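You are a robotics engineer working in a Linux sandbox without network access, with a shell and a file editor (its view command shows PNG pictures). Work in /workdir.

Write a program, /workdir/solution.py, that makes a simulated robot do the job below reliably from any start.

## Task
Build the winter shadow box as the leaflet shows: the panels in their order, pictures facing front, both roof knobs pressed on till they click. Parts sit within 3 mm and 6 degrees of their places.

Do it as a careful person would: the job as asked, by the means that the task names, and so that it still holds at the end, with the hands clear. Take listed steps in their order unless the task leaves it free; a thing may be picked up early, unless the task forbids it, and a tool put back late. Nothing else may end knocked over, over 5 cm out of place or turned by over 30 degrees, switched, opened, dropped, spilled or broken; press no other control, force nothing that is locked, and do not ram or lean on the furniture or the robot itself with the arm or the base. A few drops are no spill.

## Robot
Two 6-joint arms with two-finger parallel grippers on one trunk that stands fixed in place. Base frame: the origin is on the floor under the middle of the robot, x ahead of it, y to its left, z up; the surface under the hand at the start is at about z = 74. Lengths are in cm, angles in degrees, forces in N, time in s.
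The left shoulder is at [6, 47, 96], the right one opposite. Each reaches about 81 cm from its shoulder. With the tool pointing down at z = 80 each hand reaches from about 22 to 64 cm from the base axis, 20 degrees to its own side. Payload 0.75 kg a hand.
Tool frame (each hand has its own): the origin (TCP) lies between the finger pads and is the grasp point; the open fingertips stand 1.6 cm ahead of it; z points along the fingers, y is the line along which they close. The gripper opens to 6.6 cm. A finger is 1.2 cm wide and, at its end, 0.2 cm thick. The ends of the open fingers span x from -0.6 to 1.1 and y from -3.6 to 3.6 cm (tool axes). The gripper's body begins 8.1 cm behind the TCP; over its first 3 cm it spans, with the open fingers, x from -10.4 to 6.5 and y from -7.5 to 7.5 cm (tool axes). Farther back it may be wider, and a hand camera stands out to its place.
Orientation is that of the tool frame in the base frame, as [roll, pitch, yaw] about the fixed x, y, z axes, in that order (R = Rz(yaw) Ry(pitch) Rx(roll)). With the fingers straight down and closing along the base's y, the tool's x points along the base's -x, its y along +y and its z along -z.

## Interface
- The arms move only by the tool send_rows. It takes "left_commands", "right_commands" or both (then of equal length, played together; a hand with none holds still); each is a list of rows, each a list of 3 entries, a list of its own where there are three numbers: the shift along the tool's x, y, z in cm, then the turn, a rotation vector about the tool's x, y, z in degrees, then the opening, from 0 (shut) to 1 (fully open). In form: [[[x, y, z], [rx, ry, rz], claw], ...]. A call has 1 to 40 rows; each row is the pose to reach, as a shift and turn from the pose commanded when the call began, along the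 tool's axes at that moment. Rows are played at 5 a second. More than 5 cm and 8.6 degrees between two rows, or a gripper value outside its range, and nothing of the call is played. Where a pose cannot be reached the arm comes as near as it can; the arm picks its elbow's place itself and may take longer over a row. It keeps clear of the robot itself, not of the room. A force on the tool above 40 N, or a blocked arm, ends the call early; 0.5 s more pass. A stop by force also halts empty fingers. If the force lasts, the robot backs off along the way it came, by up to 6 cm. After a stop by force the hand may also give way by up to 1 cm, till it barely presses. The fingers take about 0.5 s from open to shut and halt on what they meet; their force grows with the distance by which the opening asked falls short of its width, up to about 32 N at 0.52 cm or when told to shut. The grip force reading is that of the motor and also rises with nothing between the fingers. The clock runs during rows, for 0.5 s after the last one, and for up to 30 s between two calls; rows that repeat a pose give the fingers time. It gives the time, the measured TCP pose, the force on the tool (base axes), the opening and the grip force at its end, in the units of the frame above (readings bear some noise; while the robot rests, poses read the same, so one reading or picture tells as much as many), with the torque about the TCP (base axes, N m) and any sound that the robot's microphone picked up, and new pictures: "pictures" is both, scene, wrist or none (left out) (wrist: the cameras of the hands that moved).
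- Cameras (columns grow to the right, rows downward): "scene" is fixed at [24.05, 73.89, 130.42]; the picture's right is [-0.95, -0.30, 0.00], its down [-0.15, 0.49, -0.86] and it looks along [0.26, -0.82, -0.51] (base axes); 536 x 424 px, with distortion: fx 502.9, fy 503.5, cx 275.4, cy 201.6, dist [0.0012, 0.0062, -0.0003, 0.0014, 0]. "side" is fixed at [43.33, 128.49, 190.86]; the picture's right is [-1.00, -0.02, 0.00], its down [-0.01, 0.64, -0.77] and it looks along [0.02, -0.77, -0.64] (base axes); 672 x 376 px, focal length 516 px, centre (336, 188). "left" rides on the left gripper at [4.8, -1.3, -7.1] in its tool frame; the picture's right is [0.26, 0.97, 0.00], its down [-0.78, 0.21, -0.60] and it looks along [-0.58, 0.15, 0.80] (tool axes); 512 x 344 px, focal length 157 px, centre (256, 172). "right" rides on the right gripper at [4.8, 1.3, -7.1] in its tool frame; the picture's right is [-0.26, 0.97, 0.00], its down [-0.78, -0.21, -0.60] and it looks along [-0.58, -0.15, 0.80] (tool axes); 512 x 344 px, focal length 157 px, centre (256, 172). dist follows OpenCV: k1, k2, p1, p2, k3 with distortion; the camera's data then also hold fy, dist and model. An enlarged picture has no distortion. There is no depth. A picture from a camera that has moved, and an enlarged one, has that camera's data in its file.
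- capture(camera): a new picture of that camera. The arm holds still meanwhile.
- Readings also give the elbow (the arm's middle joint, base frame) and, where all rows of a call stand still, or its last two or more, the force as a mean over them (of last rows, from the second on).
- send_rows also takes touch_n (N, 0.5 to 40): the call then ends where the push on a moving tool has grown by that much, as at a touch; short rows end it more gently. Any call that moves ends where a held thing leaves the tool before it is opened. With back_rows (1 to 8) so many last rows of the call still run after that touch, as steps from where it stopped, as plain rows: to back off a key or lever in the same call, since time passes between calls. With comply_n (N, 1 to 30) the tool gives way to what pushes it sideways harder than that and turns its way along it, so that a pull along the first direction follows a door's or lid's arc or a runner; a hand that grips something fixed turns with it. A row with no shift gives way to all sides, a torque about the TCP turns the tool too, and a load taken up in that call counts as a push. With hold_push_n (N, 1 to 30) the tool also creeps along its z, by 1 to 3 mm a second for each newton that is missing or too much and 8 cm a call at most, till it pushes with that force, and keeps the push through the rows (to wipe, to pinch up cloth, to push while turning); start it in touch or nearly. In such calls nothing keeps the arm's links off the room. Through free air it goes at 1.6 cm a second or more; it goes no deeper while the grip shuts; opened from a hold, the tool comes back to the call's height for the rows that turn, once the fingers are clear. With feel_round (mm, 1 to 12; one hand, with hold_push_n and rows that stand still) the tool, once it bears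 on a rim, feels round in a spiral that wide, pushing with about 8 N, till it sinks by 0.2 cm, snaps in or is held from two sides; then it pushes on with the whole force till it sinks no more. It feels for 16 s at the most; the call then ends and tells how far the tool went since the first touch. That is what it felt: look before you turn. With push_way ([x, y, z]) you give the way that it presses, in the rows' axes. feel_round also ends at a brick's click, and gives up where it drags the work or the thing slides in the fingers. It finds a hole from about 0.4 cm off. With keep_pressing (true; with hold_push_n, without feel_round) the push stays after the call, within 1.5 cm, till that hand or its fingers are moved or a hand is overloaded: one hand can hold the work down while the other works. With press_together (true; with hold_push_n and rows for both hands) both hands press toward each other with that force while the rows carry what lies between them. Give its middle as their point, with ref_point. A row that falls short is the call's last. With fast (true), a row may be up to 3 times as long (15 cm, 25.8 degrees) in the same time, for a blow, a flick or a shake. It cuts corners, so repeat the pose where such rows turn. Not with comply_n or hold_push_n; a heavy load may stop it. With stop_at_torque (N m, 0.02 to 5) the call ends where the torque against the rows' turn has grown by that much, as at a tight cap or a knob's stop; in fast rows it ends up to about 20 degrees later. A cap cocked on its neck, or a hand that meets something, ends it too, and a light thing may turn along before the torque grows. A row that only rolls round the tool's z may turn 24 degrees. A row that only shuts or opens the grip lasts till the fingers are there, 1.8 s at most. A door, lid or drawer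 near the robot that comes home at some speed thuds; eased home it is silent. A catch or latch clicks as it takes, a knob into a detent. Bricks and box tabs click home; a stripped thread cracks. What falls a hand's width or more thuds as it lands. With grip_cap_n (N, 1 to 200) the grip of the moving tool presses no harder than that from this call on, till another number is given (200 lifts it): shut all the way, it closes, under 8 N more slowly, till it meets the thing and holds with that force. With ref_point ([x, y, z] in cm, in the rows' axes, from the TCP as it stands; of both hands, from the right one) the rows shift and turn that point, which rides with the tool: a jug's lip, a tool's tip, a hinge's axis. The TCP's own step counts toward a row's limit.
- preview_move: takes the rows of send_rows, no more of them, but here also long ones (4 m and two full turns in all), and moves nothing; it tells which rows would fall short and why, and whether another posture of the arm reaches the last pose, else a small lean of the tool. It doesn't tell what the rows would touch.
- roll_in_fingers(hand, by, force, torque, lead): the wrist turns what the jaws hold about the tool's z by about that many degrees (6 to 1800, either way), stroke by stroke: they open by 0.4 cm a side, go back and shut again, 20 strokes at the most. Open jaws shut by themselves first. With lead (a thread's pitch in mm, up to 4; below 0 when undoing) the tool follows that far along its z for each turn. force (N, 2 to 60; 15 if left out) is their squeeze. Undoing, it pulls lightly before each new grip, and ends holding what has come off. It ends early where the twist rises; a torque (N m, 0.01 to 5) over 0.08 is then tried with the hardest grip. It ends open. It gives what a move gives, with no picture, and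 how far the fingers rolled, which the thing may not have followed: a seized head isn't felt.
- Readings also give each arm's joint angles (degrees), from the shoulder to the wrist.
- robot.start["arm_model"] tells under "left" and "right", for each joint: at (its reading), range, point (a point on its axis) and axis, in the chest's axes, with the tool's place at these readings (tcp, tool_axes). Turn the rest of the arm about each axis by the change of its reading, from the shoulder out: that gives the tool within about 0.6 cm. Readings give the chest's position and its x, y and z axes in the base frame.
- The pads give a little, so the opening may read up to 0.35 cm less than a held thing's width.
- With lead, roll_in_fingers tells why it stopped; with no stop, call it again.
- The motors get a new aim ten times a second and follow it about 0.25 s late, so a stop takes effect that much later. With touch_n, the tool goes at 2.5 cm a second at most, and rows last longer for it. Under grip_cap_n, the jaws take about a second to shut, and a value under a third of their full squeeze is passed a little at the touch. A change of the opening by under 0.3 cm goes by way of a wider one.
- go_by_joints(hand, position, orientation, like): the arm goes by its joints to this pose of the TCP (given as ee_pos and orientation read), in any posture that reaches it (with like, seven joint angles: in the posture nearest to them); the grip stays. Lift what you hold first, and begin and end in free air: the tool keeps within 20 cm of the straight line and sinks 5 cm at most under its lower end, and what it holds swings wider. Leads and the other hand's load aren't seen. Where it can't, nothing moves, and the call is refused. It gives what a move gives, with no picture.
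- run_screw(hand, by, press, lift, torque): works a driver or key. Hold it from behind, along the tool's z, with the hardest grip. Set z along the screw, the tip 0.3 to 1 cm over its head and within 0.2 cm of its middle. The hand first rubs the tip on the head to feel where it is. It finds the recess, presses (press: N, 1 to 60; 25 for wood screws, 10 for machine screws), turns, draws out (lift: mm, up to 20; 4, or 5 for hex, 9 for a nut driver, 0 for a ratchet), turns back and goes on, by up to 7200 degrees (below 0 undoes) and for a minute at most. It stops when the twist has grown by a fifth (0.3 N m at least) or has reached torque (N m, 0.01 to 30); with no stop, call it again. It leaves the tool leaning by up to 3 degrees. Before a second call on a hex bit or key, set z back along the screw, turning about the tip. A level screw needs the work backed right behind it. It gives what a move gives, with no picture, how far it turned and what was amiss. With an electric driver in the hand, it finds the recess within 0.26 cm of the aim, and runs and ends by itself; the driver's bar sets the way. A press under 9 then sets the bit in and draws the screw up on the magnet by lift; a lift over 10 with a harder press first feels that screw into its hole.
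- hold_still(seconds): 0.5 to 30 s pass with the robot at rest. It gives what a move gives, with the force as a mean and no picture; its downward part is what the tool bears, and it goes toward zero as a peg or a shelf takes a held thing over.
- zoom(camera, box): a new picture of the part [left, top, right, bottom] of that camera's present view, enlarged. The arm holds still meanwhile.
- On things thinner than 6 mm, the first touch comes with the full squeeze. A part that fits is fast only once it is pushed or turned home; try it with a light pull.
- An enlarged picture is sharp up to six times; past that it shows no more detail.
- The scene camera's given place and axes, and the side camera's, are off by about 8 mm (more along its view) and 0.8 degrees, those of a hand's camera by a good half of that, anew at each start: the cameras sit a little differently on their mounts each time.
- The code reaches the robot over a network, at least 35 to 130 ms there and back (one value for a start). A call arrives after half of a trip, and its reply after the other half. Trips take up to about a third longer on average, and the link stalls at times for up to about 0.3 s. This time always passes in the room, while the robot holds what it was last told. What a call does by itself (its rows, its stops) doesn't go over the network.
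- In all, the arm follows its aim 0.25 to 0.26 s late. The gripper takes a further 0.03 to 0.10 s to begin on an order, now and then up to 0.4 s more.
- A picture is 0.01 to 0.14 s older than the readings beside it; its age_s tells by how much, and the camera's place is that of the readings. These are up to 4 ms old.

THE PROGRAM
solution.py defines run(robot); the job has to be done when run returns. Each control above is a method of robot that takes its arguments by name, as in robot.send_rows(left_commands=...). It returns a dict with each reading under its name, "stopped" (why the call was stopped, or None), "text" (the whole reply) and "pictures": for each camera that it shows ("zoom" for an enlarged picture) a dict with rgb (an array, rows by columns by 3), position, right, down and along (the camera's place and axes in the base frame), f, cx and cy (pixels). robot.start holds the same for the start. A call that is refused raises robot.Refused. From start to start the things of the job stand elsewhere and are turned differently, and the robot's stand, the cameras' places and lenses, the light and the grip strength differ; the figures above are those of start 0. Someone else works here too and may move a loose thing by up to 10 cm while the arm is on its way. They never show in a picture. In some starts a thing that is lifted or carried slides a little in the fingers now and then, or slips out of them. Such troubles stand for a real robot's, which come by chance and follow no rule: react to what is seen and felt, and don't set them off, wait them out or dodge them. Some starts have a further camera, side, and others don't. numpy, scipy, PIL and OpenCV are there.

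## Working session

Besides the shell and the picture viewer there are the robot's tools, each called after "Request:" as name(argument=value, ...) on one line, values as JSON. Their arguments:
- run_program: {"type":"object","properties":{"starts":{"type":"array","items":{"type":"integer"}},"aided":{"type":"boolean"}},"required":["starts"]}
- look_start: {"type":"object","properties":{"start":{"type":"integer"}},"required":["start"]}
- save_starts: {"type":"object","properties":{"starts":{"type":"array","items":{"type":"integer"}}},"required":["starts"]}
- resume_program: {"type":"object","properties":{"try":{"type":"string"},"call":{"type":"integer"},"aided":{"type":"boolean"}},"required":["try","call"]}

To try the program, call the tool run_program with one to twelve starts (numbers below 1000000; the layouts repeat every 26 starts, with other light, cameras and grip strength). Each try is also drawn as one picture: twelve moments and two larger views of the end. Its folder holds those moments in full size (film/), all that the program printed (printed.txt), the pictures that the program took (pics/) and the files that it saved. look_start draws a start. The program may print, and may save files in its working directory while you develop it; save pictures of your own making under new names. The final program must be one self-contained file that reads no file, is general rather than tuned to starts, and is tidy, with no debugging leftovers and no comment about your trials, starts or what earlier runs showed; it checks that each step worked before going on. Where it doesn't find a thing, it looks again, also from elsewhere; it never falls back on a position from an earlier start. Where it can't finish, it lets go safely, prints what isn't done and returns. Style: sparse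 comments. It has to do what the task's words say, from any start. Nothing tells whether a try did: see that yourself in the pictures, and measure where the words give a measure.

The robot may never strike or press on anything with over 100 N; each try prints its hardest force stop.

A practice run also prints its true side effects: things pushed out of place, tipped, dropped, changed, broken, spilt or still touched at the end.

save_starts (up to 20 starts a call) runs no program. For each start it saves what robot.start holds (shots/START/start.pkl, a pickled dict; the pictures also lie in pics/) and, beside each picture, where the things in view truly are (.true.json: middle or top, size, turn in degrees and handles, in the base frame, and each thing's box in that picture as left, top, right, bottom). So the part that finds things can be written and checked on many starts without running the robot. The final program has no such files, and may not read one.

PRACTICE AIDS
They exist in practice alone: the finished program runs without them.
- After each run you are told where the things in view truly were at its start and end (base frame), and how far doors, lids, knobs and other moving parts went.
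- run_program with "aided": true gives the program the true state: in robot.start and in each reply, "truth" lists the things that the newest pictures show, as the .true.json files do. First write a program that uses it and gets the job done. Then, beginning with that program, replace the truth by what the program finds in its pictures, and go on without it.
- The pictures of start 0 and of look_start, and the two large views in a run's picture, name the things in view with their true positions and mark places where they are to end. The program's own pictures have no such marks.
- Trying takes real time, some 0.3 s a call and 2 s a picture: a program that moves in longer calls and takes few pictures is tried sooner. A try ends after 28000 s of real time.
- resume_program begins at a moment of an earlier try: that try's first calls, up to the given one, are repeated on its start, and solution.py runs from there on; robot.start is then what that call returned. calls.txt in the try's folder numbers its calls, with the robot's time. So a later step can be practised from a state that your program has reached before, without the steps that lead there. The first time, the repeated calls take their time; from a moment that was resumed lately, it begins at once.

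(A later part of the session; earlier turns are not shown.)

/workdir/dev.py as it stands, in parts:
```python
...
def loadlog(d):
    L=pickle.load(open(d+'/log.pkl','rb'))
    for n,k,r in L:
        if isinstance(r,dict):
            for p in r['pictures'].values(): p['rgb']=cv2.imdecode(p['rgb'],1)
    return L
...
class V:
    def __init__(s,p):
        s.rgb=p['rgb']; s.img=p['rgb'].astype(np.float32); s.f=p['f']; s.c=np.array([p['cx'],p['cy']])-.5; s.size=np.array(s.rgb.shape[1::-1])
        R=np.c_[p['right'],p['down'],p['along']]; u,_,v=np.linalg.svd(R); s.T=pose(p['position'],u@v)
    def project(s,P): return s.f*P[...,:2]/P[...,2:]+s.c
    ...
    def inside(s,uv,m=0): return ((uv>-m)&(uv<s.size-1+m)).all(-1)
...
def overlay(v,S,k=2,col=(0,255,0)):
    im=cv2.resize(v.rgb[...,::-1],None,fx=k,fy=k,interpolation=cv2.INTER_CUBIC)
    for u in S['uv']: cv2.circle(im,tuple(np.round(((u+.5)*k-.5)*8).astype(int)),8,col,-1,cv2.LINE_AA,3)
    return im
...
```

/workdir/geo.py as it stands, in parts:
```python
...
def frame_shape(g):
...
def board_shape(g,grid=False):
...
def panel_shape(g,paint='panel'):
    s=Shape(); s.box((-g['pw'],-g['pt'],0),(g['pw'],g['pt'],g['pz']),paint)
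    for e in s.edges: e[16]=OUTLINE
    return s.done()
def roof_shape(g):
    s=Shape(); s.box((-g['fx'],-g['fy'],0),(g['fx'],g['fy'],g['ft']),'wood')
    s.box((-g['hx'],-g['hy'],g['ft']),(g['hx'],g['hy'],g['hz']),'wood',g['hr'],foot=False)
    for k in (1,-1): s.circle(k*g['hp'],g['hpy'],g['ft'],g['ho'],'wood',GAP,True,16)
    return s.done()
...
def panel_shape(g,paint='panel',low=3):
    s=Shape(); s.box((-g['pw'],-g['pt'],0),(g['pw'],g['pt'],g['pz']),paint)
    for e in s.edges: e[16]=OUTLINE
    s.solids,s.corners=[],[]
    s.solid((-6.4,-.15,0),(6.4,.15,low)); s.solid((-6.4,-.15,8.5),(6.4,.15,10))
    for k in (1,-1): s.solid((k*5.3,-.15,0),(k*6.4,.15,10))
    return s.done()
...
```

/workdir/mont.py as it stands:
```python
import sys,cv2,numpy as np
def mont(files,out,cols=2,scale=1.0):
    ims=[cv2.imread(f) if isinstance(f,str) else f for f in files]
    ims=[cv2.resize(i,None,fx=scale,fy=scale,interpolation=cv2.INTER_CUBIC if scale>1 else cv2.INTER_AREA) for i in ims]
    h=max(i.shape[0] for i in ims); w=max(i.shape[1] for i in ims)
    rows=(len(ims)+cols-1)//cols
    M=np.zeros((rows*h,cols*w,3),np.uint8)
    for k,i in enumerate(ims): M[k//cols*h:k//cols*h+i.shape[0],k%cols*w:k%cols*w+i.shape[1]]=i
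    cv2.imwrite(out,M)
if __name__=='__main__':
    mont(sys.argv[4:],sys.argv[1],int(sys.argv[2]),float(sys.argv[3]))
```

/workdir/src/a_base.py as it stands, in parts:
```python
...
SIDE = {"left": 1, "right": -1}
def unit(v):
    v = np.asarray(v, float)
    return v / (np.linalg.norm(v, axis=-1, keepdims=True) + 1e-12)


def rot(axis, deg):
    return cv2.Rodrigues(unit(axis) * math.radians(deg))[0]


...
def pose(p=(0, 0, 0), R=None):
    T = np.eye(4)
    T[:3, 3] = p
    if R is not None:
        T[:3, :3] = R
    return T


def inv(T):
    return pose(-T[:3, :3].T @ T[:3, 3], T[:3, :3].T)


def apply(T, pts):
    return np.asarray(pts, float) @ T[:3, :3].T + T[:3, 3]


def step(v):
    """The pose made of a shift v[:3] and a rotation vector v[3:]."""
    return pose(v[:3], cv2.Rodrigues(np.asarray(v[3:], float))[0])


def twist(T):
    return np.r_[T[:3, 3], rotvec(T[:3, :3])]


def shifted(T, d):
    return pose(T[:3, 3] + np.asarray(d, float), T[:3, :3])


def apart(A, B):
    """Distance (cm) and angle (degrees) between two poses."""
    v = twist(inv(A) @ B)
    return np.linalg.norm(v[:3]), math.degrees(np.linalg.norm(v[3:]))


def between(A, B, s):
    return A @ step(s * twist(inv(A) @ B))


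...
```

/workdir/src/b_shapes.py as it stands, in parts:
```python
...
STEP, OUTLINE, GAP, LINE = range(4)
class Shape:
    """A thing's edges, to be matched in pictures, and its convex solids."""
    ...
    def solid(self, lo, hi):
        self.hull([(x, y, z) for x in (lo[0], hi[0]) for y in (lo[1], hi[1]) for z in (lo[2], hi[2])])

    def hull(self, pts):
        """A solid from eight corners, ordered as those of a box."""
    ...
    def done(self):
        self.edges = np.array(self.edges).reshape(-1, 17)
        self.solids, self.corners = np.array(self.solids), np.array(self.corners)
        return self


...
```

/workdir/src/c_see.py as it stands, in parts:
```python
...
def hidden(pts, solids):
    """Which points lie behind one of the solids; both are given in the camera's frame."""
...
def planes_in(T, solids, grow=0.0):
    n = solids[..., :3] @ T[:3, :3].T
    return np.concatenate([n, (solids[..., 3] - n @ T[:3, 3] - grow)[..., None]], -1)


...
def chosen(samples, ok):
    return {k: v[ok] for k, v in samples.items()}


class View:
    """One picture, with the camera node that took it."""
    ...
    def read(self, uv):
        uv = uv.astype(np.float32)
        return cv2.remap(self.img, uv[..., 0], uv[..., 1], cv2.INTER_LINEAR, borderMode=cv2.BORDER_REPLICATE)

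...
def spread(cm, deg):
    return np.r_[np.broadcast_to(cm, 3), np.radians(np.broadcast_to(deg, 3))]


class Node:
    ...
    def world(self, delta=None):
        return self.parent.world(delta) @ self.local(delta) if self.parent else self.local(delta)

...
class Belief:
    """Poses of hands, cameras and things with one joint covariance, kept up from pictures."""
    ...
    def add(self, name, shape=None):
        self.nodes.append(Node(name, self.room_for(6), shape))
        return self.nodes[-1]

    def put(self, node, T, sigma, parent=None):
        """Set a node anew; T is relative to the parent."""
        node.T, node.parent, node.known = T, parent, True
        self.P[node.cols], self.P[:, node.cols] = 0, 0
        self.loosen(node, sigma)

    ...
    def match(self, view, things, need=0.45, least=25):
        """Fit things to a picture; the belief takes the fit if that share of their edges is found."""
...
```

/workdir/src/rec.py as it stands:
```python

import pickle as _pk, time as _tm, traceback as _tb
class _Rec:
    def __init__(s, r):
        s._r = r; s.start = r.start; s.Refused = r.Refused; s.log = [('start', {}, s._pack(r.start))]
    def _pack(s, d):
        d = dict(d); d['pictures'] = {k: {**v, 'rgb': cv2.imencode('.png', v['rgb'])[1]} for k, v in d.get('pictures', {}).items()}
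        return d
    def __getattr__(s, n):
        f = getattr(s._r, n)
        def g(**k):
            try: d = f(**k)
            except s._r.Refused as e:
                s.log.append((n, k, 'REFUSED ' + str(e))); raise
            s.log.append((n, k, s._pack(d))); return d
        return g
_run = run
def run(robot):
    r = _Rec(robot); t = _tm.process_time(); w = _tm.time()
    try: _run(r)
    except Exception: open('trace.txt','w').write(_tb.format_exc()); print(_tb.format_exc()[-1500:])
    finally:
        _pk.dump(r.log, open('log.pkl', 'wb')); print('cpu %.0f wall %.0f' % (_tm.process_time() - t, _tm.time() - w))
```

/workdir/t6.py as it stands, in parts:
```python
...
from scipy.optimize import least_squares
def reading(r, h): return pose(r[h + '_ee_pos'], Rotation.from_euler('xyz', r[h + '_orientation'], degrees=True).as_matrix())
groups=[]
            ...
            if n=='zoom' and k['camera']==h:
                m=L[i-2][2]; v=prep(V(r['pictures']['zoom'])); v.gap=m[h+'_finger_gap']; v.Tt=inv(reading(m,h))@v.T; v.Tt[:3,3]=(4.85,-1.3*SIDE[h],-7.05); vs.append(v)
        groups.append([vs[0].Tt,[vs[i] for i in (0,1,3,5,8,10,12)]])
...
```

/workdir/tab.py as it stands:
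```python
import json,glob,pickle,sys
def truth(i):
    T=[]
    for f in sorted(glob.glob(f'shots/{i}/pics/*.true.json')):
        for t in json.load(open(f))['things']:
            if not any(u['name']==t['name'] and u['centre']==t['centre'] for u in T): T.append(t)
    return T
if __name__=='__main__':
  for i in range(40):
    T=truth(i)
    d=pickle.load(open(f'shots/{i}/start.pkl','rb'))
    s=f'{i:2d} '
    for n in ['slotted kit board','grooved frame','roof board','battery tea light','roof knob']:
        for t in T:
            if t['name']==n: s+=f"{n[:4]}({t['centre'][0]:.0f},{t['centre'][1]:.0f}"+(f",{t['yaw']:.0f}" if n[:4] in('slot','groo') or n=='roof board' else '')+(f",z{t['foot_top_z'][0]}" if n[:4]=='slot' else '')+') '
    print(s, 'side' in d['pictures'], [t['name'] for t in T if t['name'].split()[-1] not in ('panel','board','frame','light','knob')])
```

View /workdir/v/a.png

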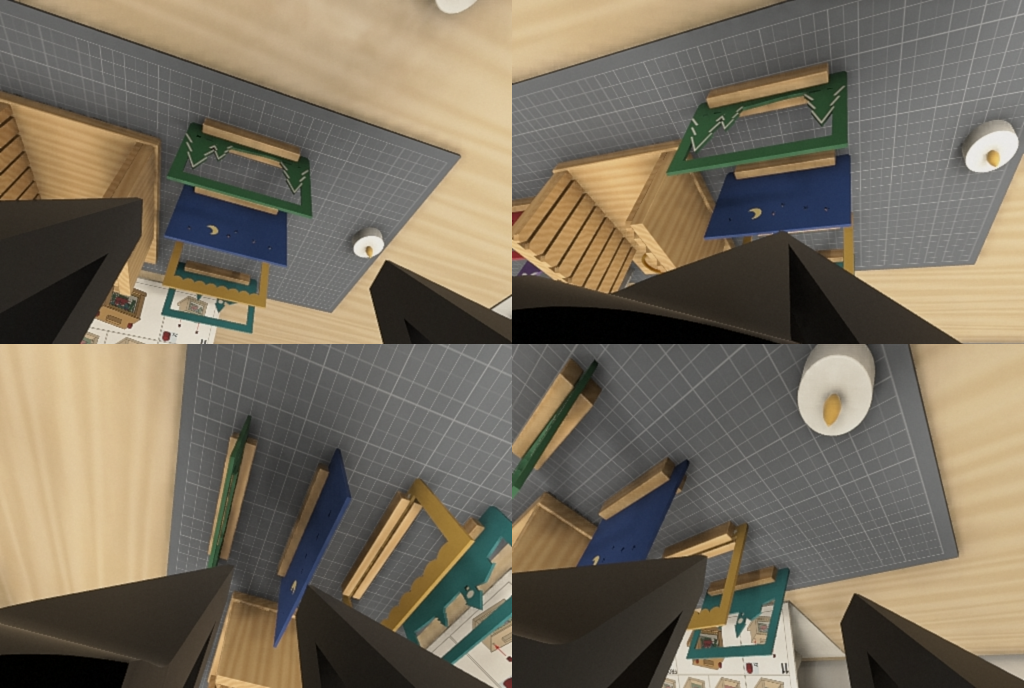

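```bash
cd /workdir && cat > t7.py <<'E'
exec(open('dev.py').read())
import time
def reading(r, h): return pose(r[h + '_ee_pos'], Rotation.from_euler('xyz', r[h + '_orientation'], degrees=True).as_matrix())
def campose(p):
    R=np.c_[p['right'],p['down'],p['along']]; u,_,v=np.linalg.svd(R); return pose(p['position'],u@v)
def tpose(t,dz): return pose(np.array(t['centre'])-(0,0,dz),rot(Z,t['yaw']))
def fingers(gap):
    s=Shape(blur=.4)
    for k in (1,-1):
        s.hull([(.25+sx*(.7,2.6)[lv],k*(gap/2+o*(.2,2.6)[lv]),(1.6,-4)[lv]) for sx in (-1,1) for o in (0,1) for lv in (0,1)])
        s.solid((-2.4,k*gap/2,-8),(2.8,k*(gap/2+2.8),-3.5))
    return s.done()
start=int(sys.argv[1]); L=loadlog('runs/006_start%d'%start); T=truth(start)
B=Belief(); things=[]
for t in T:
    n=t['name']
    if n=='slotted kit board': b=B.add(n,board_shape(G,True)); B.put(b,tpose(t,.5),spread((.05,.05,.01),(.01,.01,.3))); board=b
    elif n=='grooved frame': b=B.add(n,frame_shape(G)); B.put(b,tpose(t,6.75),spread(.05,.5) if t['tilt']==0 else spread(.3,2))
    elif 'panel' in n: b=B.add(n,panel_shape(G)); B.put(b,tpose(t,5),spread((.05,.2,.02),(2,.05,.5)))
    elif n=='roof board': b=B.add(n,roof_shape(G)); B.put(b,tpose(t,1.15),spread(.1,1))
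    else: continue
    things.append(b)
out=[];ims=[]
for h in SIDE:
    cam=B.add('cam'); hand=B.add('hand')
    for i,(n,k,r) in enumerate(L):
        if n=='zoom' and k['camera']==h:
            m=L[i-2][2]; p=r['pictures']['zoom']; C=campose(p); R=reading(m,h)
            hand.shape=fingers(m[h+'_finger_gap'])
            B.put(hand,R,spread(.8,2.5)); Tt=inv(R)@C; B.put(cam,Tt,spread(.001,.001),hand)
            t0=time.time(); v=View(p,cam); f=B.match(v,things,need=.3); l=B.last
            d=twist(inv(R)@hand.world())
            print(h,i,'%.1fs'%(time.time()-t0),l and (round(l['share'],2),l['count'].sum()),np.round(d[:3],2),np.round(np.degrees(d[3:]),1))
            out.append((h,m,C,cam.world(),l and l['share']))
            im=overlay(v,chosen(l['S'],l['S']['kind']!=LINE),1) if l else v.rgb[...,::-1]; ims.append(im)
    hand.known=False
pickle.dump(out,open('v/cams%d.pkl'%start,'wb'))
ims+= [ims[0]*0]*2
cv2.imwrite('v/a.png',cv2.resize(np.vstack([np.hstack(ims[i:i+4]) for i in range(0,28,4)]),None,fx=.7,fy=.7,interpolation=cv2.INTER_AREA))
E
python3 t7.py 0
```

```text
left 3 0.6s (np.float64(0.5), np.int64(1113)) [-0.62  0.33  1.1 ] [ 0.4  2.1 -1.5]
left 6 0.6s (np.float64(0.55), np.int64(1179)) [-0.64  0.29  0.97] [ 1.2  1.1 -2.2]
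left 9 0.5s (np.float64(0.58), np.int64(787)) [-0.74 -0.    0.87] [ 1.6 -0.3 -1.7]
left 12 0.5s (np.float64(0.6), np.int64(803)) [-0.65 -0.19  0.87] [ 0.6 -1.4 -1.4]
left 15 0.6s (np.float64(0.56), np.int64(900)) [-0.79  0.23  0.45] [ 0.1 -1.7 -1.8]
left 18 0.6s (np.float64(0.57), np.int64(1004)) [-0.91  0.41  0.68] [ 0.3 -0.8 -2.5]
left 21 0.7s (np.float64(0.65), np.int64(1344)) [-1.01  0.52  0.89] [-0.1  1.2 -2.5]
left 24 0.6s (np.float64(0.6), np.int64(996)) [-1.08  0.35  1.  ] [-1.   1.5 -1.9]
left 27 0.5s (np.float64(0.71), np.int64(646)) [-0.73 -0.14  0.55] [-0.6  1.5 -1.9]
left 30 0.5s (np.float64(0.58), np.int64(872)) [-0.63 -0.27  0.35] [ 0.   1.8 -1.8]
left 33 0.4s (np.float64(0.32), np.int64(198)) [ 1.03  0.73 -1.64] [ 2.2  3.2 -1.2]
left 36 0.5s (np.float64(0.3), np.int64(379)) [-0.28 -0.63 -0.8 ] [-2.1  1.8 -2.5]
left 39 0.4s (np.float64(0.45), np.int64(224)) [-0.56  0.    1.  ] [ 1.3  1.5 -1.2]
right 42 0.6s (np.float64(0.63), np.int64(1410)) [-0.58 -0.07  0.06] [-2.1  0.8  0.9]
right 45 0.6s (np.float64(0.63), np.int64(1313)) [-0.91 -0.11  0.02] [-1.5 -1.   1.3]
right 48 0.6s (np.float64(0.66), np.int64(902)) [-0.96 -0.21  0.07] [-0.5 -2.   0.8]
right 51 0.6s (np.float64(0.61), np.int64(885)) [-1.01 -0.27  0.08] [ 0.7 -2.   0.5]
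right 54 0.6s (np.float64(0.61), np.int64(956)) [-1.06 -0.49 -0.08] [ 1.3 -1.6  0.7]
right 57 0.6s (np.float64(0.65), np.int64(1048)) [-0.89 -0.71 -0.04] [ 1.1 -1.3  1.2]
right 60 0.6s (np.float64(0.64), np.int64(1323)) [-0.79  0.04 -0.07] [-1.7  0.3  1.7]
right 63 0.6s (np.float64(0.68), np.int64(1282)) [-0.37 -0.24 -0.01] [-1.   1.9  1.2]
right 66 0.5s (np.float64(0.76), np.int64(643)) [-0.29 -0.29 -0.05] [-0.9  1.9  0.8]
right 69 0.6s (np.float64(0.72), np.int64(874)) [-0.39 -0.13 -0.07] [-1.4  1.5  0.6]
right 72 0.4s (np.float64(0.67), np.int64(190)) [-0.27 -0.27  0.02] [-1.   1.7  1. ]
right 75 0.5s (np.float64(0.64), np.int64(580)) [-0.27 -0.07  0.07] [-1.   0.6  1.7]
right 78 0.4s (np.float64(0.56), np.int64(310)) [-0.36 -0.1   0.25] [-2.4 -0.4  0.4]
```

View /workdir/v/a.png

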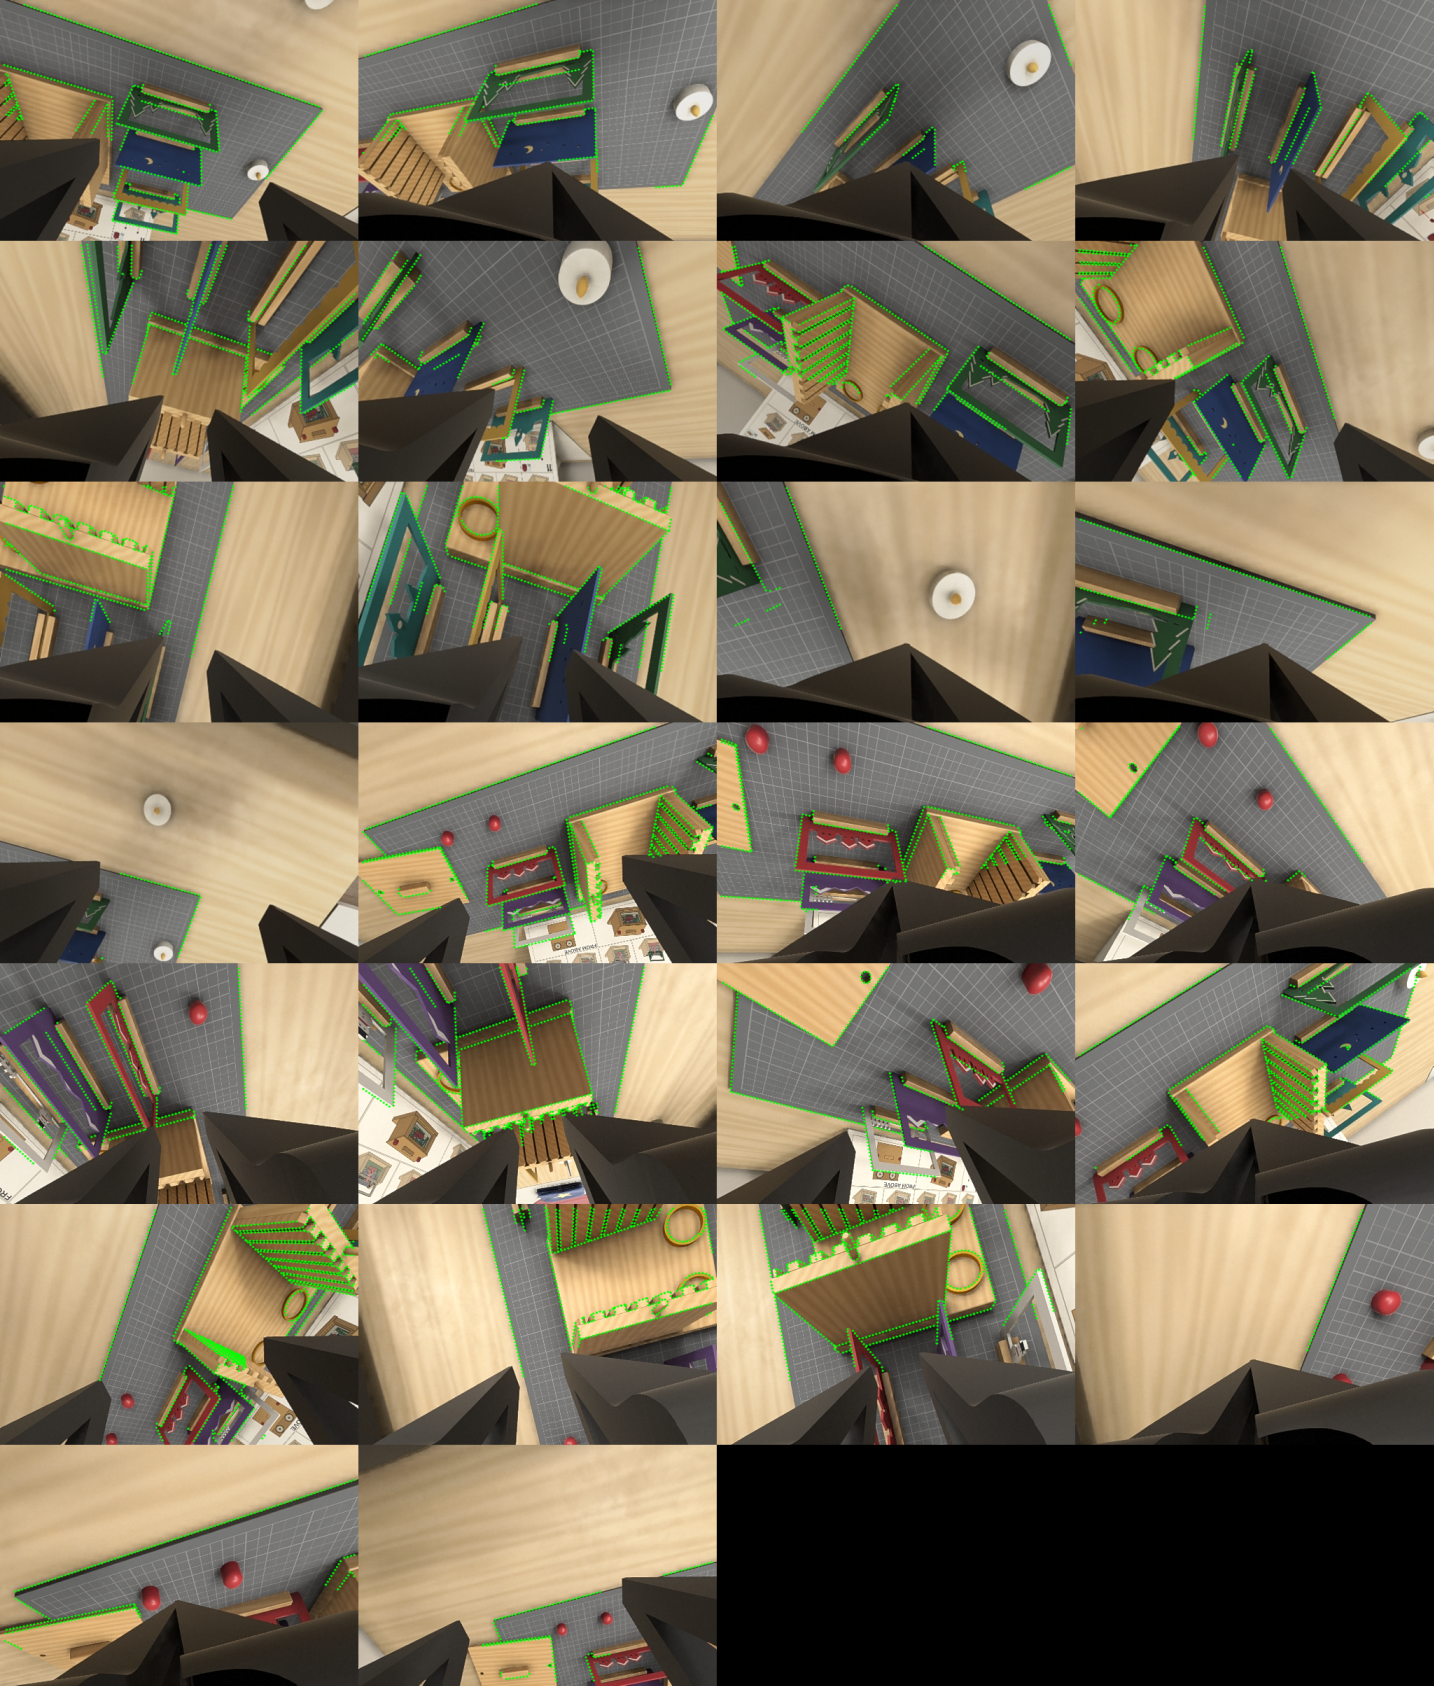

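```bash
cd /workdir && python3 t7.py 19 | awk '{print $1,$2,$4,$5}' | tr '\n' ';' | sed 's/np.float64//g;s/np.int64//g'; python3 - <<'E'
import pickle
for i in (0,5,6,19):
    d=pickle.load(open(f'/workdir/shots/{i}/start.pkl','rb'))
    if i==0:
        print(d.keys()); print(d['arm_model'])
    print(d['chest position'],d['chest axes'], d['left_joint angles'], d['left_ee_pos'], d['right_ee_pos'])
E
```

```text
left 3 ((0.52), (1155));left 6 ((0.57), (1270));left 9 ((0.61), (866));left 12 ((0.62), (889));left 15 ((0.56), (1134));left 18 ((0.59), (1011));left 21 ((0.57), (1359));left 24 ((0.56), (1209));left 27 ((0.69), (1017));left 30 ((0.64), (1109));left 33 ((0.62), (197));left 36 ((0.55), (368));left 39 ((0.47), (258));right 42 ((0.54), (1457));right 45 ((0.66), (1262));right 48 ((0.71), (907));right 51 ((0.64), (860));right 54 ((0.59), (1127));right 57 ((0.68), (1082));right 60 ((0.59), (1456));right 63 ((0.63), (1336));right 66 ((0.79), (1121));right 69 ((0.69), (1014));right 72 ((0.7), (230));right 75 ((0.57), (689));right 78 ((0.57), (332));dict_keys(['stopped', 'text', 'time', 'left_ee_pos', 'left_orientation', 'left_force', 'left_torque', 'left_finger_gap', 'left_gripper_force', 'left_joint angles', 'left_elbow', 'right_ee_pos', 'right_orientation', 'right_force', 'right_torque', 'right_finger_gap', 'right_gripper_force', 'right_joint angles', 'right_elbow', 'chest position', 'chest axes', 'pictures', 'arm_model'])
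{'left': {'at': [51.53, 15.02, 0.0, 72.12, 0.05, 93.6, 51.43], 'range': [[-175.0, 175.0], [-104.0, 70.0], [0.0, 0.0], [2.0, 178.0], [-175.0, 175.0], [-105.0, 126.0], [-175.0, 175.0]], 'point': [[6.0, 47.0, -4.81], [6.0, 47.0, 0.0], [6.0, 47.0, 0.0], [14.42, 36.41, 27.43], [26.84, 20.77, 28.43], [33.06, 12.95, 28.92], [32.97, 13.05, 18.45]], 'axis': [[0.0, 0.0, -1.0], [0.7829, 0.6222, 0.0], [0.0, 0.0, 0.0], [0.7829, 0.6222, 0.0], [-0.6214, 0.7819, -0.0497], [0.7829, 0.6221, -0.0008], [0.0087, -0.0097, 0.9999]], 'slides': [False, False, False, False, False, False, False], 'tcp': [32.89, 13.14, 8.95], 'tool_axes': [[-1.0, 0.0008, 0.008], [0.0009, 1.0, 0.0097], [-0.0079, 0.0097, -0.9999]]}, 'right': {'at': [49.99, 5.95, 0.0, 79.53, -0.12, 95.21, 49.9], 'range': [[-175.0, 175.0], [-104.0, 70.0], [0.0, 0.0], [2.0, 178.0], [-175.0, 175.0], [-105.0, 126.0], [-175.0, 175.0]], 'point': [[6.0, -47.0, -4.8], [6.0, -47.0, 0.0], [6.0, -47.0, 0.0], [11.81, -40.08, 29.22], [24.63, -24.81, 30.8], [31.03, -17.17, 31.58], [30.97, -17.28, 21.11]], 'axis': [[0.0, 0.0, 1.0], [-0.766, 0.6429, 0.0], [0.0, 0.0, 0.0], [-0.766, 0.6429, 0.0], [0.6409, 0.7636, 0.0788], [-0.7659, 0.643, -0.0021], [-0.0062, -0.0106, -0.9999]], 'slides': [False, False, False, False, False, False, False], 'tcp': [30.92, -17.38, 11.61], 'tool_axes': [[-1.0, -0.0006, 0.0054], [-0.0007, 0.9999, -0.0106], [-0.0054, -0.0106, -0.9999]]}}
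[-0.0, 0.01, 95.99] [[1.0, 0.0004, 0.0], [-0.0004, 1.0, 0.0], [0.0, 0.0, 1.0]] [51.5, 15.0, 0.0, 72.1, 0.0, 93.6, 51.4] [32.91, 13.17, 104.94] [30.92, -17.38, 107.6]
[0.01, -0.01, 95.99] [[1.0, 0.0, 0.0], [0.0, 1.0, 0.0], [0.0, 0.0, 1.0]] [55.0, 31.7, 0.0, 53.0, 0.0, 96.2, 54.8] [34.93, 5.75, 101.18] [44.7, -38.0, 101.42]
[-0.01, -0.01, 96.01] [[1.0, 0.0, 0.0], [0.0, 1.0, 0.0], [0.0, 0.0, 1.0]] [-38.7, 2.5, 0.0, 87.9, -0.1, 91.9, -38.7] [34.46, 69.83, 105.58] [30.61, -17.8, 108.9]
[0.01, -0.02, 96.0] [[1.0, 0.0, 0.0], [0.0, 1.0, 0.0], [0.0, 0.0, 1.0]] [54.0, 27.0, 0.0, 65.0, -0.1, 88.8, 54.0] [34.58, 7.66, 99.03] [36.65, -24.85, 102.2]
```

```bash
cd /workdir && cat > src/d_arm.py <<'E'


# ---------------------------------------------------------------- the arms

UPPER, FORE, HAND = 30.58, 30.0, 19.97
LIMITS = np.radians([[-175, -182, -9, -175, -105, -175], [175, -9, 166, 175, 126, 175]])
FLANGE = np.array([-Z, Y, X]).T


def turned(i, a):
    c, s = math.cos(a), math.sin(a)
    return np.array(([[1, 0, 0], [0, c, -s], [0, s, c]], [[c, 0, s], [0, 1, 0], [-s, 0, c]], [[c, -s, 0], [s, c, 0], [0, 0, 1]])[i])


def links(shoulder, q):
    """The tool's pose, and a point on each joint's axis and that axis."""
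    R, p, points, axes = np.eye(3), shoulder, [], []
    for i, a, length in zip((2, 1, 1, 0, 1, 0), q, (0, UPPER, FORE, 0, HAND, 0)):
        points.append(p)
        axes.append(R[:, i])
        R = R @ turned(i, a)
        p = p + length * R[:, 0]
    return pose(p, R @ FLANGE), np.array(points), np.array(axes)


def joints_for(shoulder, T, near):
    """The joint angles for a tool pose, nearest to the given ones; None if out of reach."""
    w = T[:3, 3] - HAND * T[:3, 2] - shoulder
    d = np.linalg.norm(w)
    if not 10 < d < UPPER + FORE:
        return None
    bend = math.acos((d * d - UPPER ** 2 - FORE ** 2) / (2 * UPPER * FORE))
    lift = math.asin(w[2] / d) + math.asin(FORE * math.sin(bend) / d)
    az = math.atan2(w[1], w[0])
    M = (turned(2, az) @ turned(1, bend - lift)).T @ T[:3, :3] @ FLANGE.T
    pitch, options = math.acos(np.clip(M[0, 0], -1, 1)), []
    for s in (1, -1):
        q = np.array([az, -lift, bend, math.atan2(s * M[1, 0], -s * M[2, 0]), s * pitch, math.atan2(s * M[0, 1], s * M[0, 2])])
        options.append(near + (q - near + math.pi) % (2 * math.pi) - math.pi)
    return min(options, key=lambda q: np.abs(q - near).sum())


def jacobian(shoulder, q):
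    """The tool's twist, in its own axes, for a turn of each joint."""
    T, points, axes = links(shoulder, q)
    return np.vstack([(np.cross(axes, T[:3, 3] - points) @ T[:3, :3]).T, (axes @ T[:3, :3]).T])


def weight_on(shoulder, q):
    """The torque (N m) that the arm's own weight puts on each joint."""
    T, p, axes = links(shoulder, q)
    masses = ((1, 0.8, p[1] + 0.68 * (p[2] - p[1])), (2, 0.8, p[2] + 0.55 * (p[3] - p[2])), (5, 0.75, apply(T, (-1.5, 0, -11))))
    torque = np.zeros(6)
    for last, kg, at in masses:
        torque[:last + 1] += (np.cross(at - p, -0.0981 * kg * Z) * axes).sum(1)[:last + 1]
    return torque
E
cat > t8.py <<'E'
exec(open('dev.py').read()); exec(open('src/d_arm.py').read())
np.set_printoptions(precision=2,suppress=True,linewidth=160)
def reading(r, h): return pose(r[h + '_ee_pos'], Rotation.from_euler('xyz', r[h + '_orientation'], degrees=True).as_matrix())
def qof(r,h):
    a=r[h+'_joint angles']; s=SIDE[h]; return np.radians([-s*a[0],a[1]-78.7,a[3]-11.3,-s*a[4],a[5],-s*a[6]])
for st in (0,19):
  D=pickle.load(open('v/cams%d.pkl'%st,'rb'))
  for h in SIDE:
    S=np.array([6,47*SIDE[h],96.]); rows=[]
    prev=None
    for hh,m,C,Ct,sh in D:
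        if hh!=h: continue
        q0=qof(m,h); R=reading(m,h); q=joints_for(S,R,q0); dq=q-prev if prev is not None else q*0; prev=q
        if sh<.5: continue
        e=twist(inv(R)@Ct@inv(C)@R); J=jacobian(S,q)
        rows.append((q,e,J,weight_on(S,q),np.sign(dq),np.degrees(q-q0)))
    print(st,h,'ik-read',np.abs([r[5] for r in rows]).max(0))
    for name in ('off','off+c','off+c+sg','off+c+sg+dir'):
        A=[];b=[]
        for q,e,J,w,sd,_ in rows:
            a=[J*np.radians(2),np.diag(spread(.5,.5))]
            if '+c' in name: a.append(J*w*np.radians([0,.3,.3,1,1,1]))
            if 'sg' in name: a.append(J*np.tanh(w/.02)*np.radians(.5))
            if 'dir' in name: a.append(J*sd*np.radians(.5))
            W=1/spread(.05,.1); A.append(np.hstack(a)*W[:,None]); b.append(e*W)
        A=np.vstack(A); b=np.concatenate(b); x=np.linalg.solve(A.T@A+np.eye(A.shape[1]),A.T@b); res=((b-A@x).reshape(-1,6))*spread(.05,.1)
        print('  %-14s rms'%name,np.sqrt((res**2).mean(0))*np.r_[1,1,1,57.3,57.3,57.3])
        if name in('off+c+sg+dir',): 
            x=x.reshape(-1,6); print('    off',x[0]*2,'cam',x[1]*.5,'\n    c',x[2]*[0,.3,.3,1,1,1],'sg',x[3]*.5,'dir',x[4]*.5)
E
python3 t8.py
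```

```text
0 left ik-read [0.06 0.09 0.19 0.15 0.15 0.13]
  off            rms [0.06 0.08 0.05 0.15 0.14 0.09]
  off+c          rms [0.06 0.08 0.05 0.16 0.13 0.08]
  off+c+sg       rms [0.06 0.08 0.05 0.15 0.12 0.08]
  off+c+sg+dir   rms [0.06 0.08 0.05 0.15 0.11 0.08]
    off [ 0.88  0.06 -0.4  -1.93  0.48 -0.3 ] cam [-0.8   0.03  0.96 -0.01  0.19 -0.02] 
    c [ 0.   -0.03  0.13 -0.36  0.21 -0.01] sg [ 0.    0.   -0.02  0.1  -0.07 -0.24] dir [ 0.01  0.02  0.01 -0.05  0.01  0.02]
0 right ik-read [0.06 0.14 0.18 0.12 0.13 0.17]
  off            rms [0.11 0.11 0.06 0.13 0.15 0.12]
  off+c          rms [0.09 0.1  0.04 0.11 0.13 0.08]
  off+c+sg       rms [0.09 0.1  0.04 0.11 0.13 0.07]
  off+c+sg+dir   rms [0.08 0.09 0.05 0.1  0.11 0.08]
    off [-0.26 -1.5   0.56  1.62 -1.12 -0.05] cam [-0.71 -0.31  0.42 -0.03  0.04 -0.  ] 
    c [ 0.    0.11  0.03  0.45 -0.38  0.09] sg [ 0.   -0.09  0.04  0.01 -0.01  0.19] dir [ 0.11 -0.05 -0.01  0.02  0.01  0.03]
19 left ik-read [0.08 0.11 0.1  0.15 0.09 0.15]
  off            rms [0.07 0.09 0.1  0.28 0.21 0.08]
  off+c          rms [0.06 0.09 0.1  0.27 0.22 0.08]
  off+c+sg       rms [0.05 0.1  0.1  0.23 0.23 0.08]
  off+c+sg+dir   rms [0.06 0.08 0.08 0.22 0.21 0.09]
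    off [ 0.75 -0.97  0.99 -2.07  0.3   0.8 ] cam [ 0.02 -0.2  -0.21  0.53 -0.18  0.05] 
    c [ 0.    0.1  -0.28  0.5   0.5   0.12] sg [ 0.   -0.06  0.06  0.03  0.16  0.14] dir [ 0.14 -0.02  0.08  0.17  0.08  0.06]
19 right ik-read [0.06 0.14 0.15 0.11 0.14 0.17]
  off            rms [0.41 0.26 0.11 0.08 0.16 0.16]
  off+c          rms [0.41 0.26 0.09 0.11 0.18 0.13]
  off+c+sg       rms [0.39 0.25 0.09 0.17 0.19 0.15]
  off+c+sg+dir   rms [0.38 0.23 0.09 0.18 0.22 0.18]
    off [ 0.73  1.28 -1.5  -2.68  1.77  1.97] cam [-0.64  0.21  0.54 -0.16  0.5   0.12] 
    c [ 0.   -0.04  0.   -1.76 -0.63 -0.28] sg [ 0.    0.08 -0.09  0.19  0.28 -0.11] dir [-0.03 -0.02 -0.09 -0.35 -0.08 -0.13]
```

```bash
cd /workdir
cat > t9.py <<'E'
exec(open('dev.py').read()); exec(open('src/d_arm.py').read())
np.set_printoptions(precision=2,suppress=True,linewidth=160)
def reading(r, h): return pose(r[h + '_ee_pos'], Rotation.from_euler('xyz', r[h + '_orientation'], degrees=True).as_matrix())
def qof(r,h):
    a=r[h+'_joint angles']; s=SIDE[h]; return np.radians([-s*a[0],a[1]-78.7,a[3]-11.3,-s*a[4],a[5],-s*a[6]])
DOWN = np.diag([-1., 1, -1])
for run in ('006_start0','006_start19'):
  L=loadlog('runs/'+run)
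  for h in SIDE:
    S=np.array([6,47*SIDE[h],96.]); C=pose(L[0][2][h+'_ee_pos'],DOWN); prev=qof(L[0][2],h); R=[]
    for n,k,r in L:
        if n=='send_rows' and h+'_commands' in k:
            rows=k[h+'_commands']; a=rows[-1]; C0=C; C=C@step(np.r_[a[0],np.radians(a[1])]); a=rows[-4]; Cb=C0@step(np.r_[a[0],np.radians(a[1])])
            q=qof(r,h); qc=joints_for(S,C,q); qb=joints_for(S,Cb,q); R.append((np.degrees(q-qc),weight_on(S,q),np.degrees(qc-qb)))
    E,W,D=map(np.array,zip(*R)); print(run,h)
    for j in range(6):
        A=np.c_[np.ones(len(E)),W[:,j],np.tanh(D[:,j]/.3)]; x=np.linalg.solve(A.T@A+np.eye(3)*1e-2,A.T@E[:,j]); print('  ',j,x,'res',round((E[:,j]-A@x).std(),2), E[:,j] if run[-2:]=='t0' and h=='left' else '')
E
python3 t9.py
```

```text
006_start0 left
   0 [ 0.06  0.   -0.11] res 0.11 [ 0.09 -0.12 -0.09  0.04 -0.13  0.13  0.38 -0.04 -0.05 -0.18  0.18  0.13  0.11]
   1 [ 1.52 -0.16 -0.68] res 0.34 [ 1.23  1.22 -0.2   0.14 -0.01  1.39 -0.95 -0.13 -0.56 -0.32  1.29  0.59  1.29]
   2 [ 0.13 -0.14 -0.35] res 0.45 [-0.61 -1.01 -0.32 -0.67 -1.08 -0.45  1.1  -0.2  -0.01  0.17 -0.88 -0.43 -0.38]
   3 [-0.24  1.21 -0.29] res 0.37 [-0.48 -0.23 -0.01  0.12  0.7   0.41 -0.36  0.07  0.09  0.53 -0.3  -1.89  0.  ]
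   4 [ 0.81  0.17 -0.25] res 0.37 [ 0.82  1.48  1.14  1.17  1.2   1.2  -0.02  0.76  0.23  0.39  1.    0.65  0.28]
   5 [ 0.12  0.99 -0.47] res 0.55 [ 0.63 -0.02  0.09 -0.45 -0.94 -0.19  0.64  0.33  0.07 -0.81  0.58  2.    0.01]
006_start0 right
   0 [ 0.02  0.   -0.12] res 0.19 
   1 [ 0.85 -0.05 -0.53] res 0.21 
   2 [ 0.33 -0.2  -0.36] res 0.32 
   3 [ 0.09  1.07 -0.31] res 0.49 
   4 [ 0.87 -0.32 -0.31] res 0.26 
   5 [ 0.03 -0.53 -0.37] res 0.7 
006_start19 left
   0 [ 0.07  0.   -0.16] res 0.07 
   1 [ 1.31 -0.12 -0.82] res 0.2 
   2 [ 1.51 -0.6  -0.32] res 0.21 
   3 [-0.21  0.6  -0.38] res 0.31 
   4 [ 0.79  1.31 -0.04] res 0.18 
   5 [ 0.15 -0.83 -0.4 ] res 0.58 
006_start19 right
   0 [-0.05  0.   -0.11] res 0.07 
   1 [ 1.43 -0.12 -0.74] res 0.22 
   2 [ 1.44 -0.52 -0.57] res 0.24 
   3 [ 0.23  0.36 -0.23] res 0.29 
   4 [ 0.57  0.79 -0.23] res 0.21 
   5 [-0.15  1.81 -0.25] res 0.36 
```

```bash
cd /workdir && cat > t10.py <<'E'
exec(open('t7.py').read().split('start=int')[0])
rec=[]
for st in range(int(sys.argv[1]),40,2):
    d=pickle.load(open(f'shots/{st}/start.pkl','rb')); T=truth(st); B=Belief(); things=[]; small=[]
    for t in T:
        n=t['name']
        if n=='slotted kit board': b=B.add(n,board_shape(G,False)); B.put(b,tpose(t,.5),spread((.05,.05,.01),(.01,.01,.3))); board=b
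        elif n=='grooved frame': b=B.add(n,frame_shape(G)); B.put(b,tpose(t,6.75),spread(.05,.5) if t['tilt']==0 else spread(.3,2))
        elif 'panel' in n: b=B.add(n,panel_shape(G,low=5)); B.put(b,tpose(t,5),spread((.05,.2,.02),(2,.05,.5)))
        elif n=='roof board': b=B.add(n,roof_shape(G)); B.put(b,tpose(t,1.15),spread(.1,1))
        elif 'light' in n or 'knob' in n: small.append(t); continue
        else: continue
        things.append(b)
    if not any(n.name.startswith('slot') for n in things): continue
    for h,p in d['pictures'].items():
        cam=B.add('cam'); C=campose(p)
        if h in SIDE:
            hand=B.add('hand',fingers(6.6)); R=reading(d,h); B.put(hand,R,spread(.8,2.5)); B.put(cam,inv(R)@C,spread(.001,.001),hand)
        else: B.put(cam,C,spread(1,1))
        v=View(p,cam); f=B.match(v,things,need=.3)
        if f:
            back=inv(cam.world()); sol=np.concatenate([planes_in(back@n.world(),n.shape.solids,-.03) for n in B.nodes if n.shape and n.known])
            def take(name,P):
                P=apply(back,P); P=P[P[:,2]>2]; P=P[~hidden(P,sol)&v.inside(v.project(P),-2)]
                if len(P): 
                    c=v.read(v.project(P)[None])[0]; rec.append((st,h,name,np.median(c,0),len(P),round(f['share'],2)))
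            take('mat',apply(board.world(),[(x,y,0) for x in np.arange(-36,36,2.1) for y in np.arange(-13,13,2.1)]))
            take('table',np.array([(x,y,74) for x in (25,30) for y in range(-40,40,5)],float))
            for n in things:
                if 'panel' in n.name:
                    for s in (1,-1): take(n.name[:-6],apply(n.world(),[(x,s*.16,9.3) for x in range(-5,6)]))
                if 'frame' in n.name:
                    take('frametop',apply(n.world(),[(x,y,1.62) for x in range(-4,5) for y in range(-7,2)])); take('frameside',apply(n.world(),[(x,y,z) for x in (7.72,-7.72) for y in range(-7,2) for z in (4,6,8)]))
            for t in small: take(t['name'].split()[-1],np.array([t['centre']])+(0,0,-.6*('light' in t['name'])))
        if h in SIDE: hand.known=False
pickle.dump(rec,open('v/col%s.pkl'%sys.argv[1],'wb'))
E
export OMP_NUM_THREADS=1 OPENBLAS_NUM_THREADS=1; python3 t10.py 0 & python3 t10.py 1; wait; cat > t11.py <<'E'
import pickle,numpy as np
np.set_printoptions(precision=2,suppress=True,linewidth=160)
R=pickle.load(open('v/col0.pkl','rb'))+pickle.load(open('v/col1.pkl','rb'))
mat={(s,h):c for s,h,n,c,k,q in R if n=='mat' and q>.42}
print(len(mat))
def ch(c): l=np.log(c+4); return np.array([l[0]-l[1],l[2]-l[1]])
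for name in sorted({r[2] for r in R}):
    A=np.array([np.r_[ch(c),ch(c)-ch(mat[s,h]),np.log(c.mean()/mat[s,h].mean()),c.mean()] for s,h,n,c,k,q in R if n==name and (s,h) in mat])
    P=np.percentile(A,[5,50,95],axis=0).T
    print('%-9s'%name,len(A),'raw',P[0],P[1],'rel',P[2],P[3],'lum',P[4],P[5].round())
E
python3 t11.py
```

```text
147
arch      113 raw [0.15 0.23 0.29] [-0.74 -0.66 -0.41] rel [0.18 0.22 0.24] [-0.73 -0.67 -0.39] lum [-0.03  0.07  0.27] [ 95. 113. 142.]
cottage   118 raw [0.35 0.83 1.02] [-0.23 -0.02  0.04] rel [0.32 0.81 1.02] [-0.19 -0.02  0.03] lum [-0.53 -0.34 -0.05] [ 60.  77. 107.]
fir       123 raw [-0.43 -0.26 -0.06] [-0.45 -0.29 -0.12] rel [-0.45 -0.27 -0.09] [-0.45 -0.29 -0.12] lum [-0.72 -0.51 -0.19] [49. 66. 91.]
frameside 127 raw [0.14 0.22 0.28] [-0.43 -0.37 -0.28] rel [0.17 0.21 0.25] [-0.42 -0.37 -0.29] lum [-0.27  0.09  0.28] [ 83. 116. 143.]
frametop  112 raw [0.11 0.2  0.24] [-0.4  -0.36 -0.19] rel [0.09 0.19 0.21] [-0.39 -0.36 -0.19] lum [-0.11  0.4   0.5 ] [ 87. 158. 189.]
knob      251 raw [0.47 0.72 1.02] [-0.04  0.02  0.07] rel [0.45 0.69 1.01] [-0.03  0.02  0.05] lum [-0.43  0.06  0.38] [ 65. 113. 163.]
light     234 raw [-0.    0.04  0.14] [-0.28 -0.08 -0.01] rel [-0.02  0.03  0.13] [-0.26 -0.08 -0.03] lum [0.29 0.73 0.86] [142. 219. 251.]
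mat       147 raw [-0.03  0.01  0.06] [-0.04 -0.    0.04] rel [0. 0. 0.] [0. 0. 0.] lum [0. 0. 0.] [ 92. 108. 125.]
mountain  119 raw [0.11 0.25 0.34] [0.06 0.28 0.39] rel [0.12 0.23 0.31] [0.09 0.28 0.39] lum [-0.53 -0.36 -0.09] [58. 77. 99.]
sky       113 raw [-0.33 -0.27 -0.06] [0.17 0.45 0.5 ] rel [-0.32 -0.28 -0.07] [0.16 0.45 0.48] lum [-0.71 -0.53 -0.3 ] [50. 62. 79.]
snowman   120 raw [0.   0.05 0.1 ] [-0.14 -0.08 -0.03] rel [0.01 0.04 0.07] [-0.13 -0.08 -0.05] lum [0.28 0.41 0.62] [132. 164. 200.]
table     146 raw [0.09 0.13 0.18] [-0.28 -0.23 -0.18] rel [0.11 0.12 0.14] [-0.26 -0.23 -0.21] lum [0.39 0.47 0.55] [144. 172. 201.]
tower     114 raw [-0.67 -0.39 -0.1 ] [-0.14 -0.06  0.  ] rel [-0.67 -0.4  -0.11] [-0.13 -0.05 -0.01] lum [-0.36 -0.19  0.11] [ 74.  86. 115.]
```

```bash
cd /workdir
cat > src/x_explore.py <<'E'

BAND = np.radians([0.13, 0.7, 0.45, 0.3, 0.3, 0.45])
def reading(r, h):
    return pose(r[h + '_ee_pos'], Rotation.from_euler('xyz', r[h + '_orientation'], degrees=True).as_matrix())
def qof(r,h):
    a=r[h+'_joint angles']; s=SIDE[h]; return np.radians([-s*a[0],a[1]-78.7,a[3]-11.3,-s*a[4],a[5],-s*a[6]])
DOWN = np.diag([-1., 1, -1])
def run(robot):
    np.set_printoptions(precision=2,suppress=True,linewidth=160)
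    out=open('out.txt','w'); P=lambda *a: print(*a,file=out,flush=True)
    C = {}; S={h:np.array([6,47*s,96.]) for h,s in SIDE.items()}; Q={h:qof(robot.start,h) for h in SIDE}
    def jump(h,T):
        r=robot.go_by_joints(hand=h,position=[float(x) for x in T[:3,3]],orientation=[float(x) for x in Rotation.from_matrix(T[:3,:3]).as_euler('xyz',degrees=True)])
        C[h]=T; Q[h]=joints_for(S[h],reading(r,h),qof(r,h)); return r
    def play(h,Ts,grip=1.0,**k):
        rows=[]
        for T in Ts:
            v=twist(inv(C[h])@T); rows.append([v[:3].tolist(),np.degrees(v[3:]).tolist(),grip])
        r=robot.send_rows(**{h+'_commands':rows},**k); C[h]=Ts[-1]; Q[h]=joints_for(S[h],reading(r,h),qof(r,h)); return r
    def go(h,T,grip=1.0,hold=2,**k):
        d,a=apart(C[h],T); n=max(1,int(math.ceil(max(d/3,a/6))))
        return play(h,[between(C[h],T,s) for s in list(np.arange(1,n+1)/n)+[1]*hold],grip,**k)
    def lag(h): return np.degrees(joints_for(S[h],C[h],Q[h])-Q[h])
    def look(h, eye, at, s, roll=0):
        z=unit(np.array(at,float)-eye); y=unit(np.cross(z,-Z)); R=np.c_[np.cross(y,z),y,z]
        R=R@rot(Z,roll)@rot(Y,8)
        r=go(h,pose(eye,R)@pose((-4.8,0,7.1)),1.0,pictures='wrist'); shot(h,at,s,r['pictures'][h])
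        return r['pictures'][h]
    def shot(h,at,s,p):
        d=np.asarray(at,float)-p['position']; z=d@p['along']; u=np.array([p['cx']+p['f']*d@p['right']/z,p['cy']+p['f']*d@p['down']/z])
        w=p['f']*s/z; u[1]=max(u[1],w)
        robot.zoom(camera=h,box=[float(x) for x in (u[0]-1.49*w,u[1]-w,u[0]+1.49*w,u[1]+w)])
    r=jump('left',pose((30,28,104),DOWN)); P(r['text']); P('lag',lag('left'))
    r=jump('right',pose((30,-28,104),DOWN)); P('lag',lag('right'))
    P(robot.preview_move(left_commands=[[[1,2,3],[0,0,10],1]])['text'])
    P(robot.preview_move(left_commands=[[[-50,0,0],[0,0,10],1]])['text'])
    h='left'; T0=pose((31,2,96),rot(X,-40)@rot(Z,90)@DOWN); jump(h,T0); P('lag',lag(h))
    q0=joints_for(S[h],T0,Q[h])
    for j in range(0,6,6):
        for d in (3,3.1,3.2,3.4,3.7,3.6,3.4,3.2,3,2.8,2.5,2.2,2,1.8,1.6,1.4,1.2,1.1,1.0,1.0):
            T=links(S[h],q0+np.radians(d)*np.array([1,-1,1,1,1,1]))[0]; r=go(h,T,hold=1); P(d,np.degrees(Q[h]-q0)*np.array([1,-1,1,1,1,1]),r['left_force'])
    # gripper portraits
    go('left',pose((32,10,92),rot(Z,0)@DOWN))
    p=look('right',(32,-22,100),(32,10,98),12); shot('right',(32,10,93),4,p)
    for yaw,g in ((90,1),(90,0),(-90,.3)):
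        if yaw<0: go('left',pose((32,10,92),DOWN),g)
        go('left',pose((32,10,92),rot(Z,yaw)@DOWN),g); p=robot.capture(camera='right')['pictures']['right']; shot('right',(32,10,98),12,p); shot('right',(32,10,93),4,p)
    go('left',pose((32,10,92),DOWN),0)
    go('right',pose((28,-30,95),DOWN))
    for g in (1,.5,0):
        go('left',pose((30,40,84),DOWN),g,hold=3); robot.zoom(camera='left',box=[100,60,412,269]); robot.zoom(camera='left',box=[192,90,320,176])
    go('left',pose((30,40,79),DOWN),0)
    r=go('left',pose((30,40,73),DOWN),0,touch_n=4); P(r['text'])
    C['left']=reading(r,'left'); r=play('left',[C['left']]*3,0); P(r['left_ee_pos'],r['left_force'])
    r=play('left',[shifted(C['left'],(0,0,z)) for z in (1,2,3,3,3)],0); P(r['left_ee_pos'],r['left_force'])
E
cat src/a_base.py src/d_arm.py src/x_explore.py src/rec.py > solution.py
```

```text
(no output)
```

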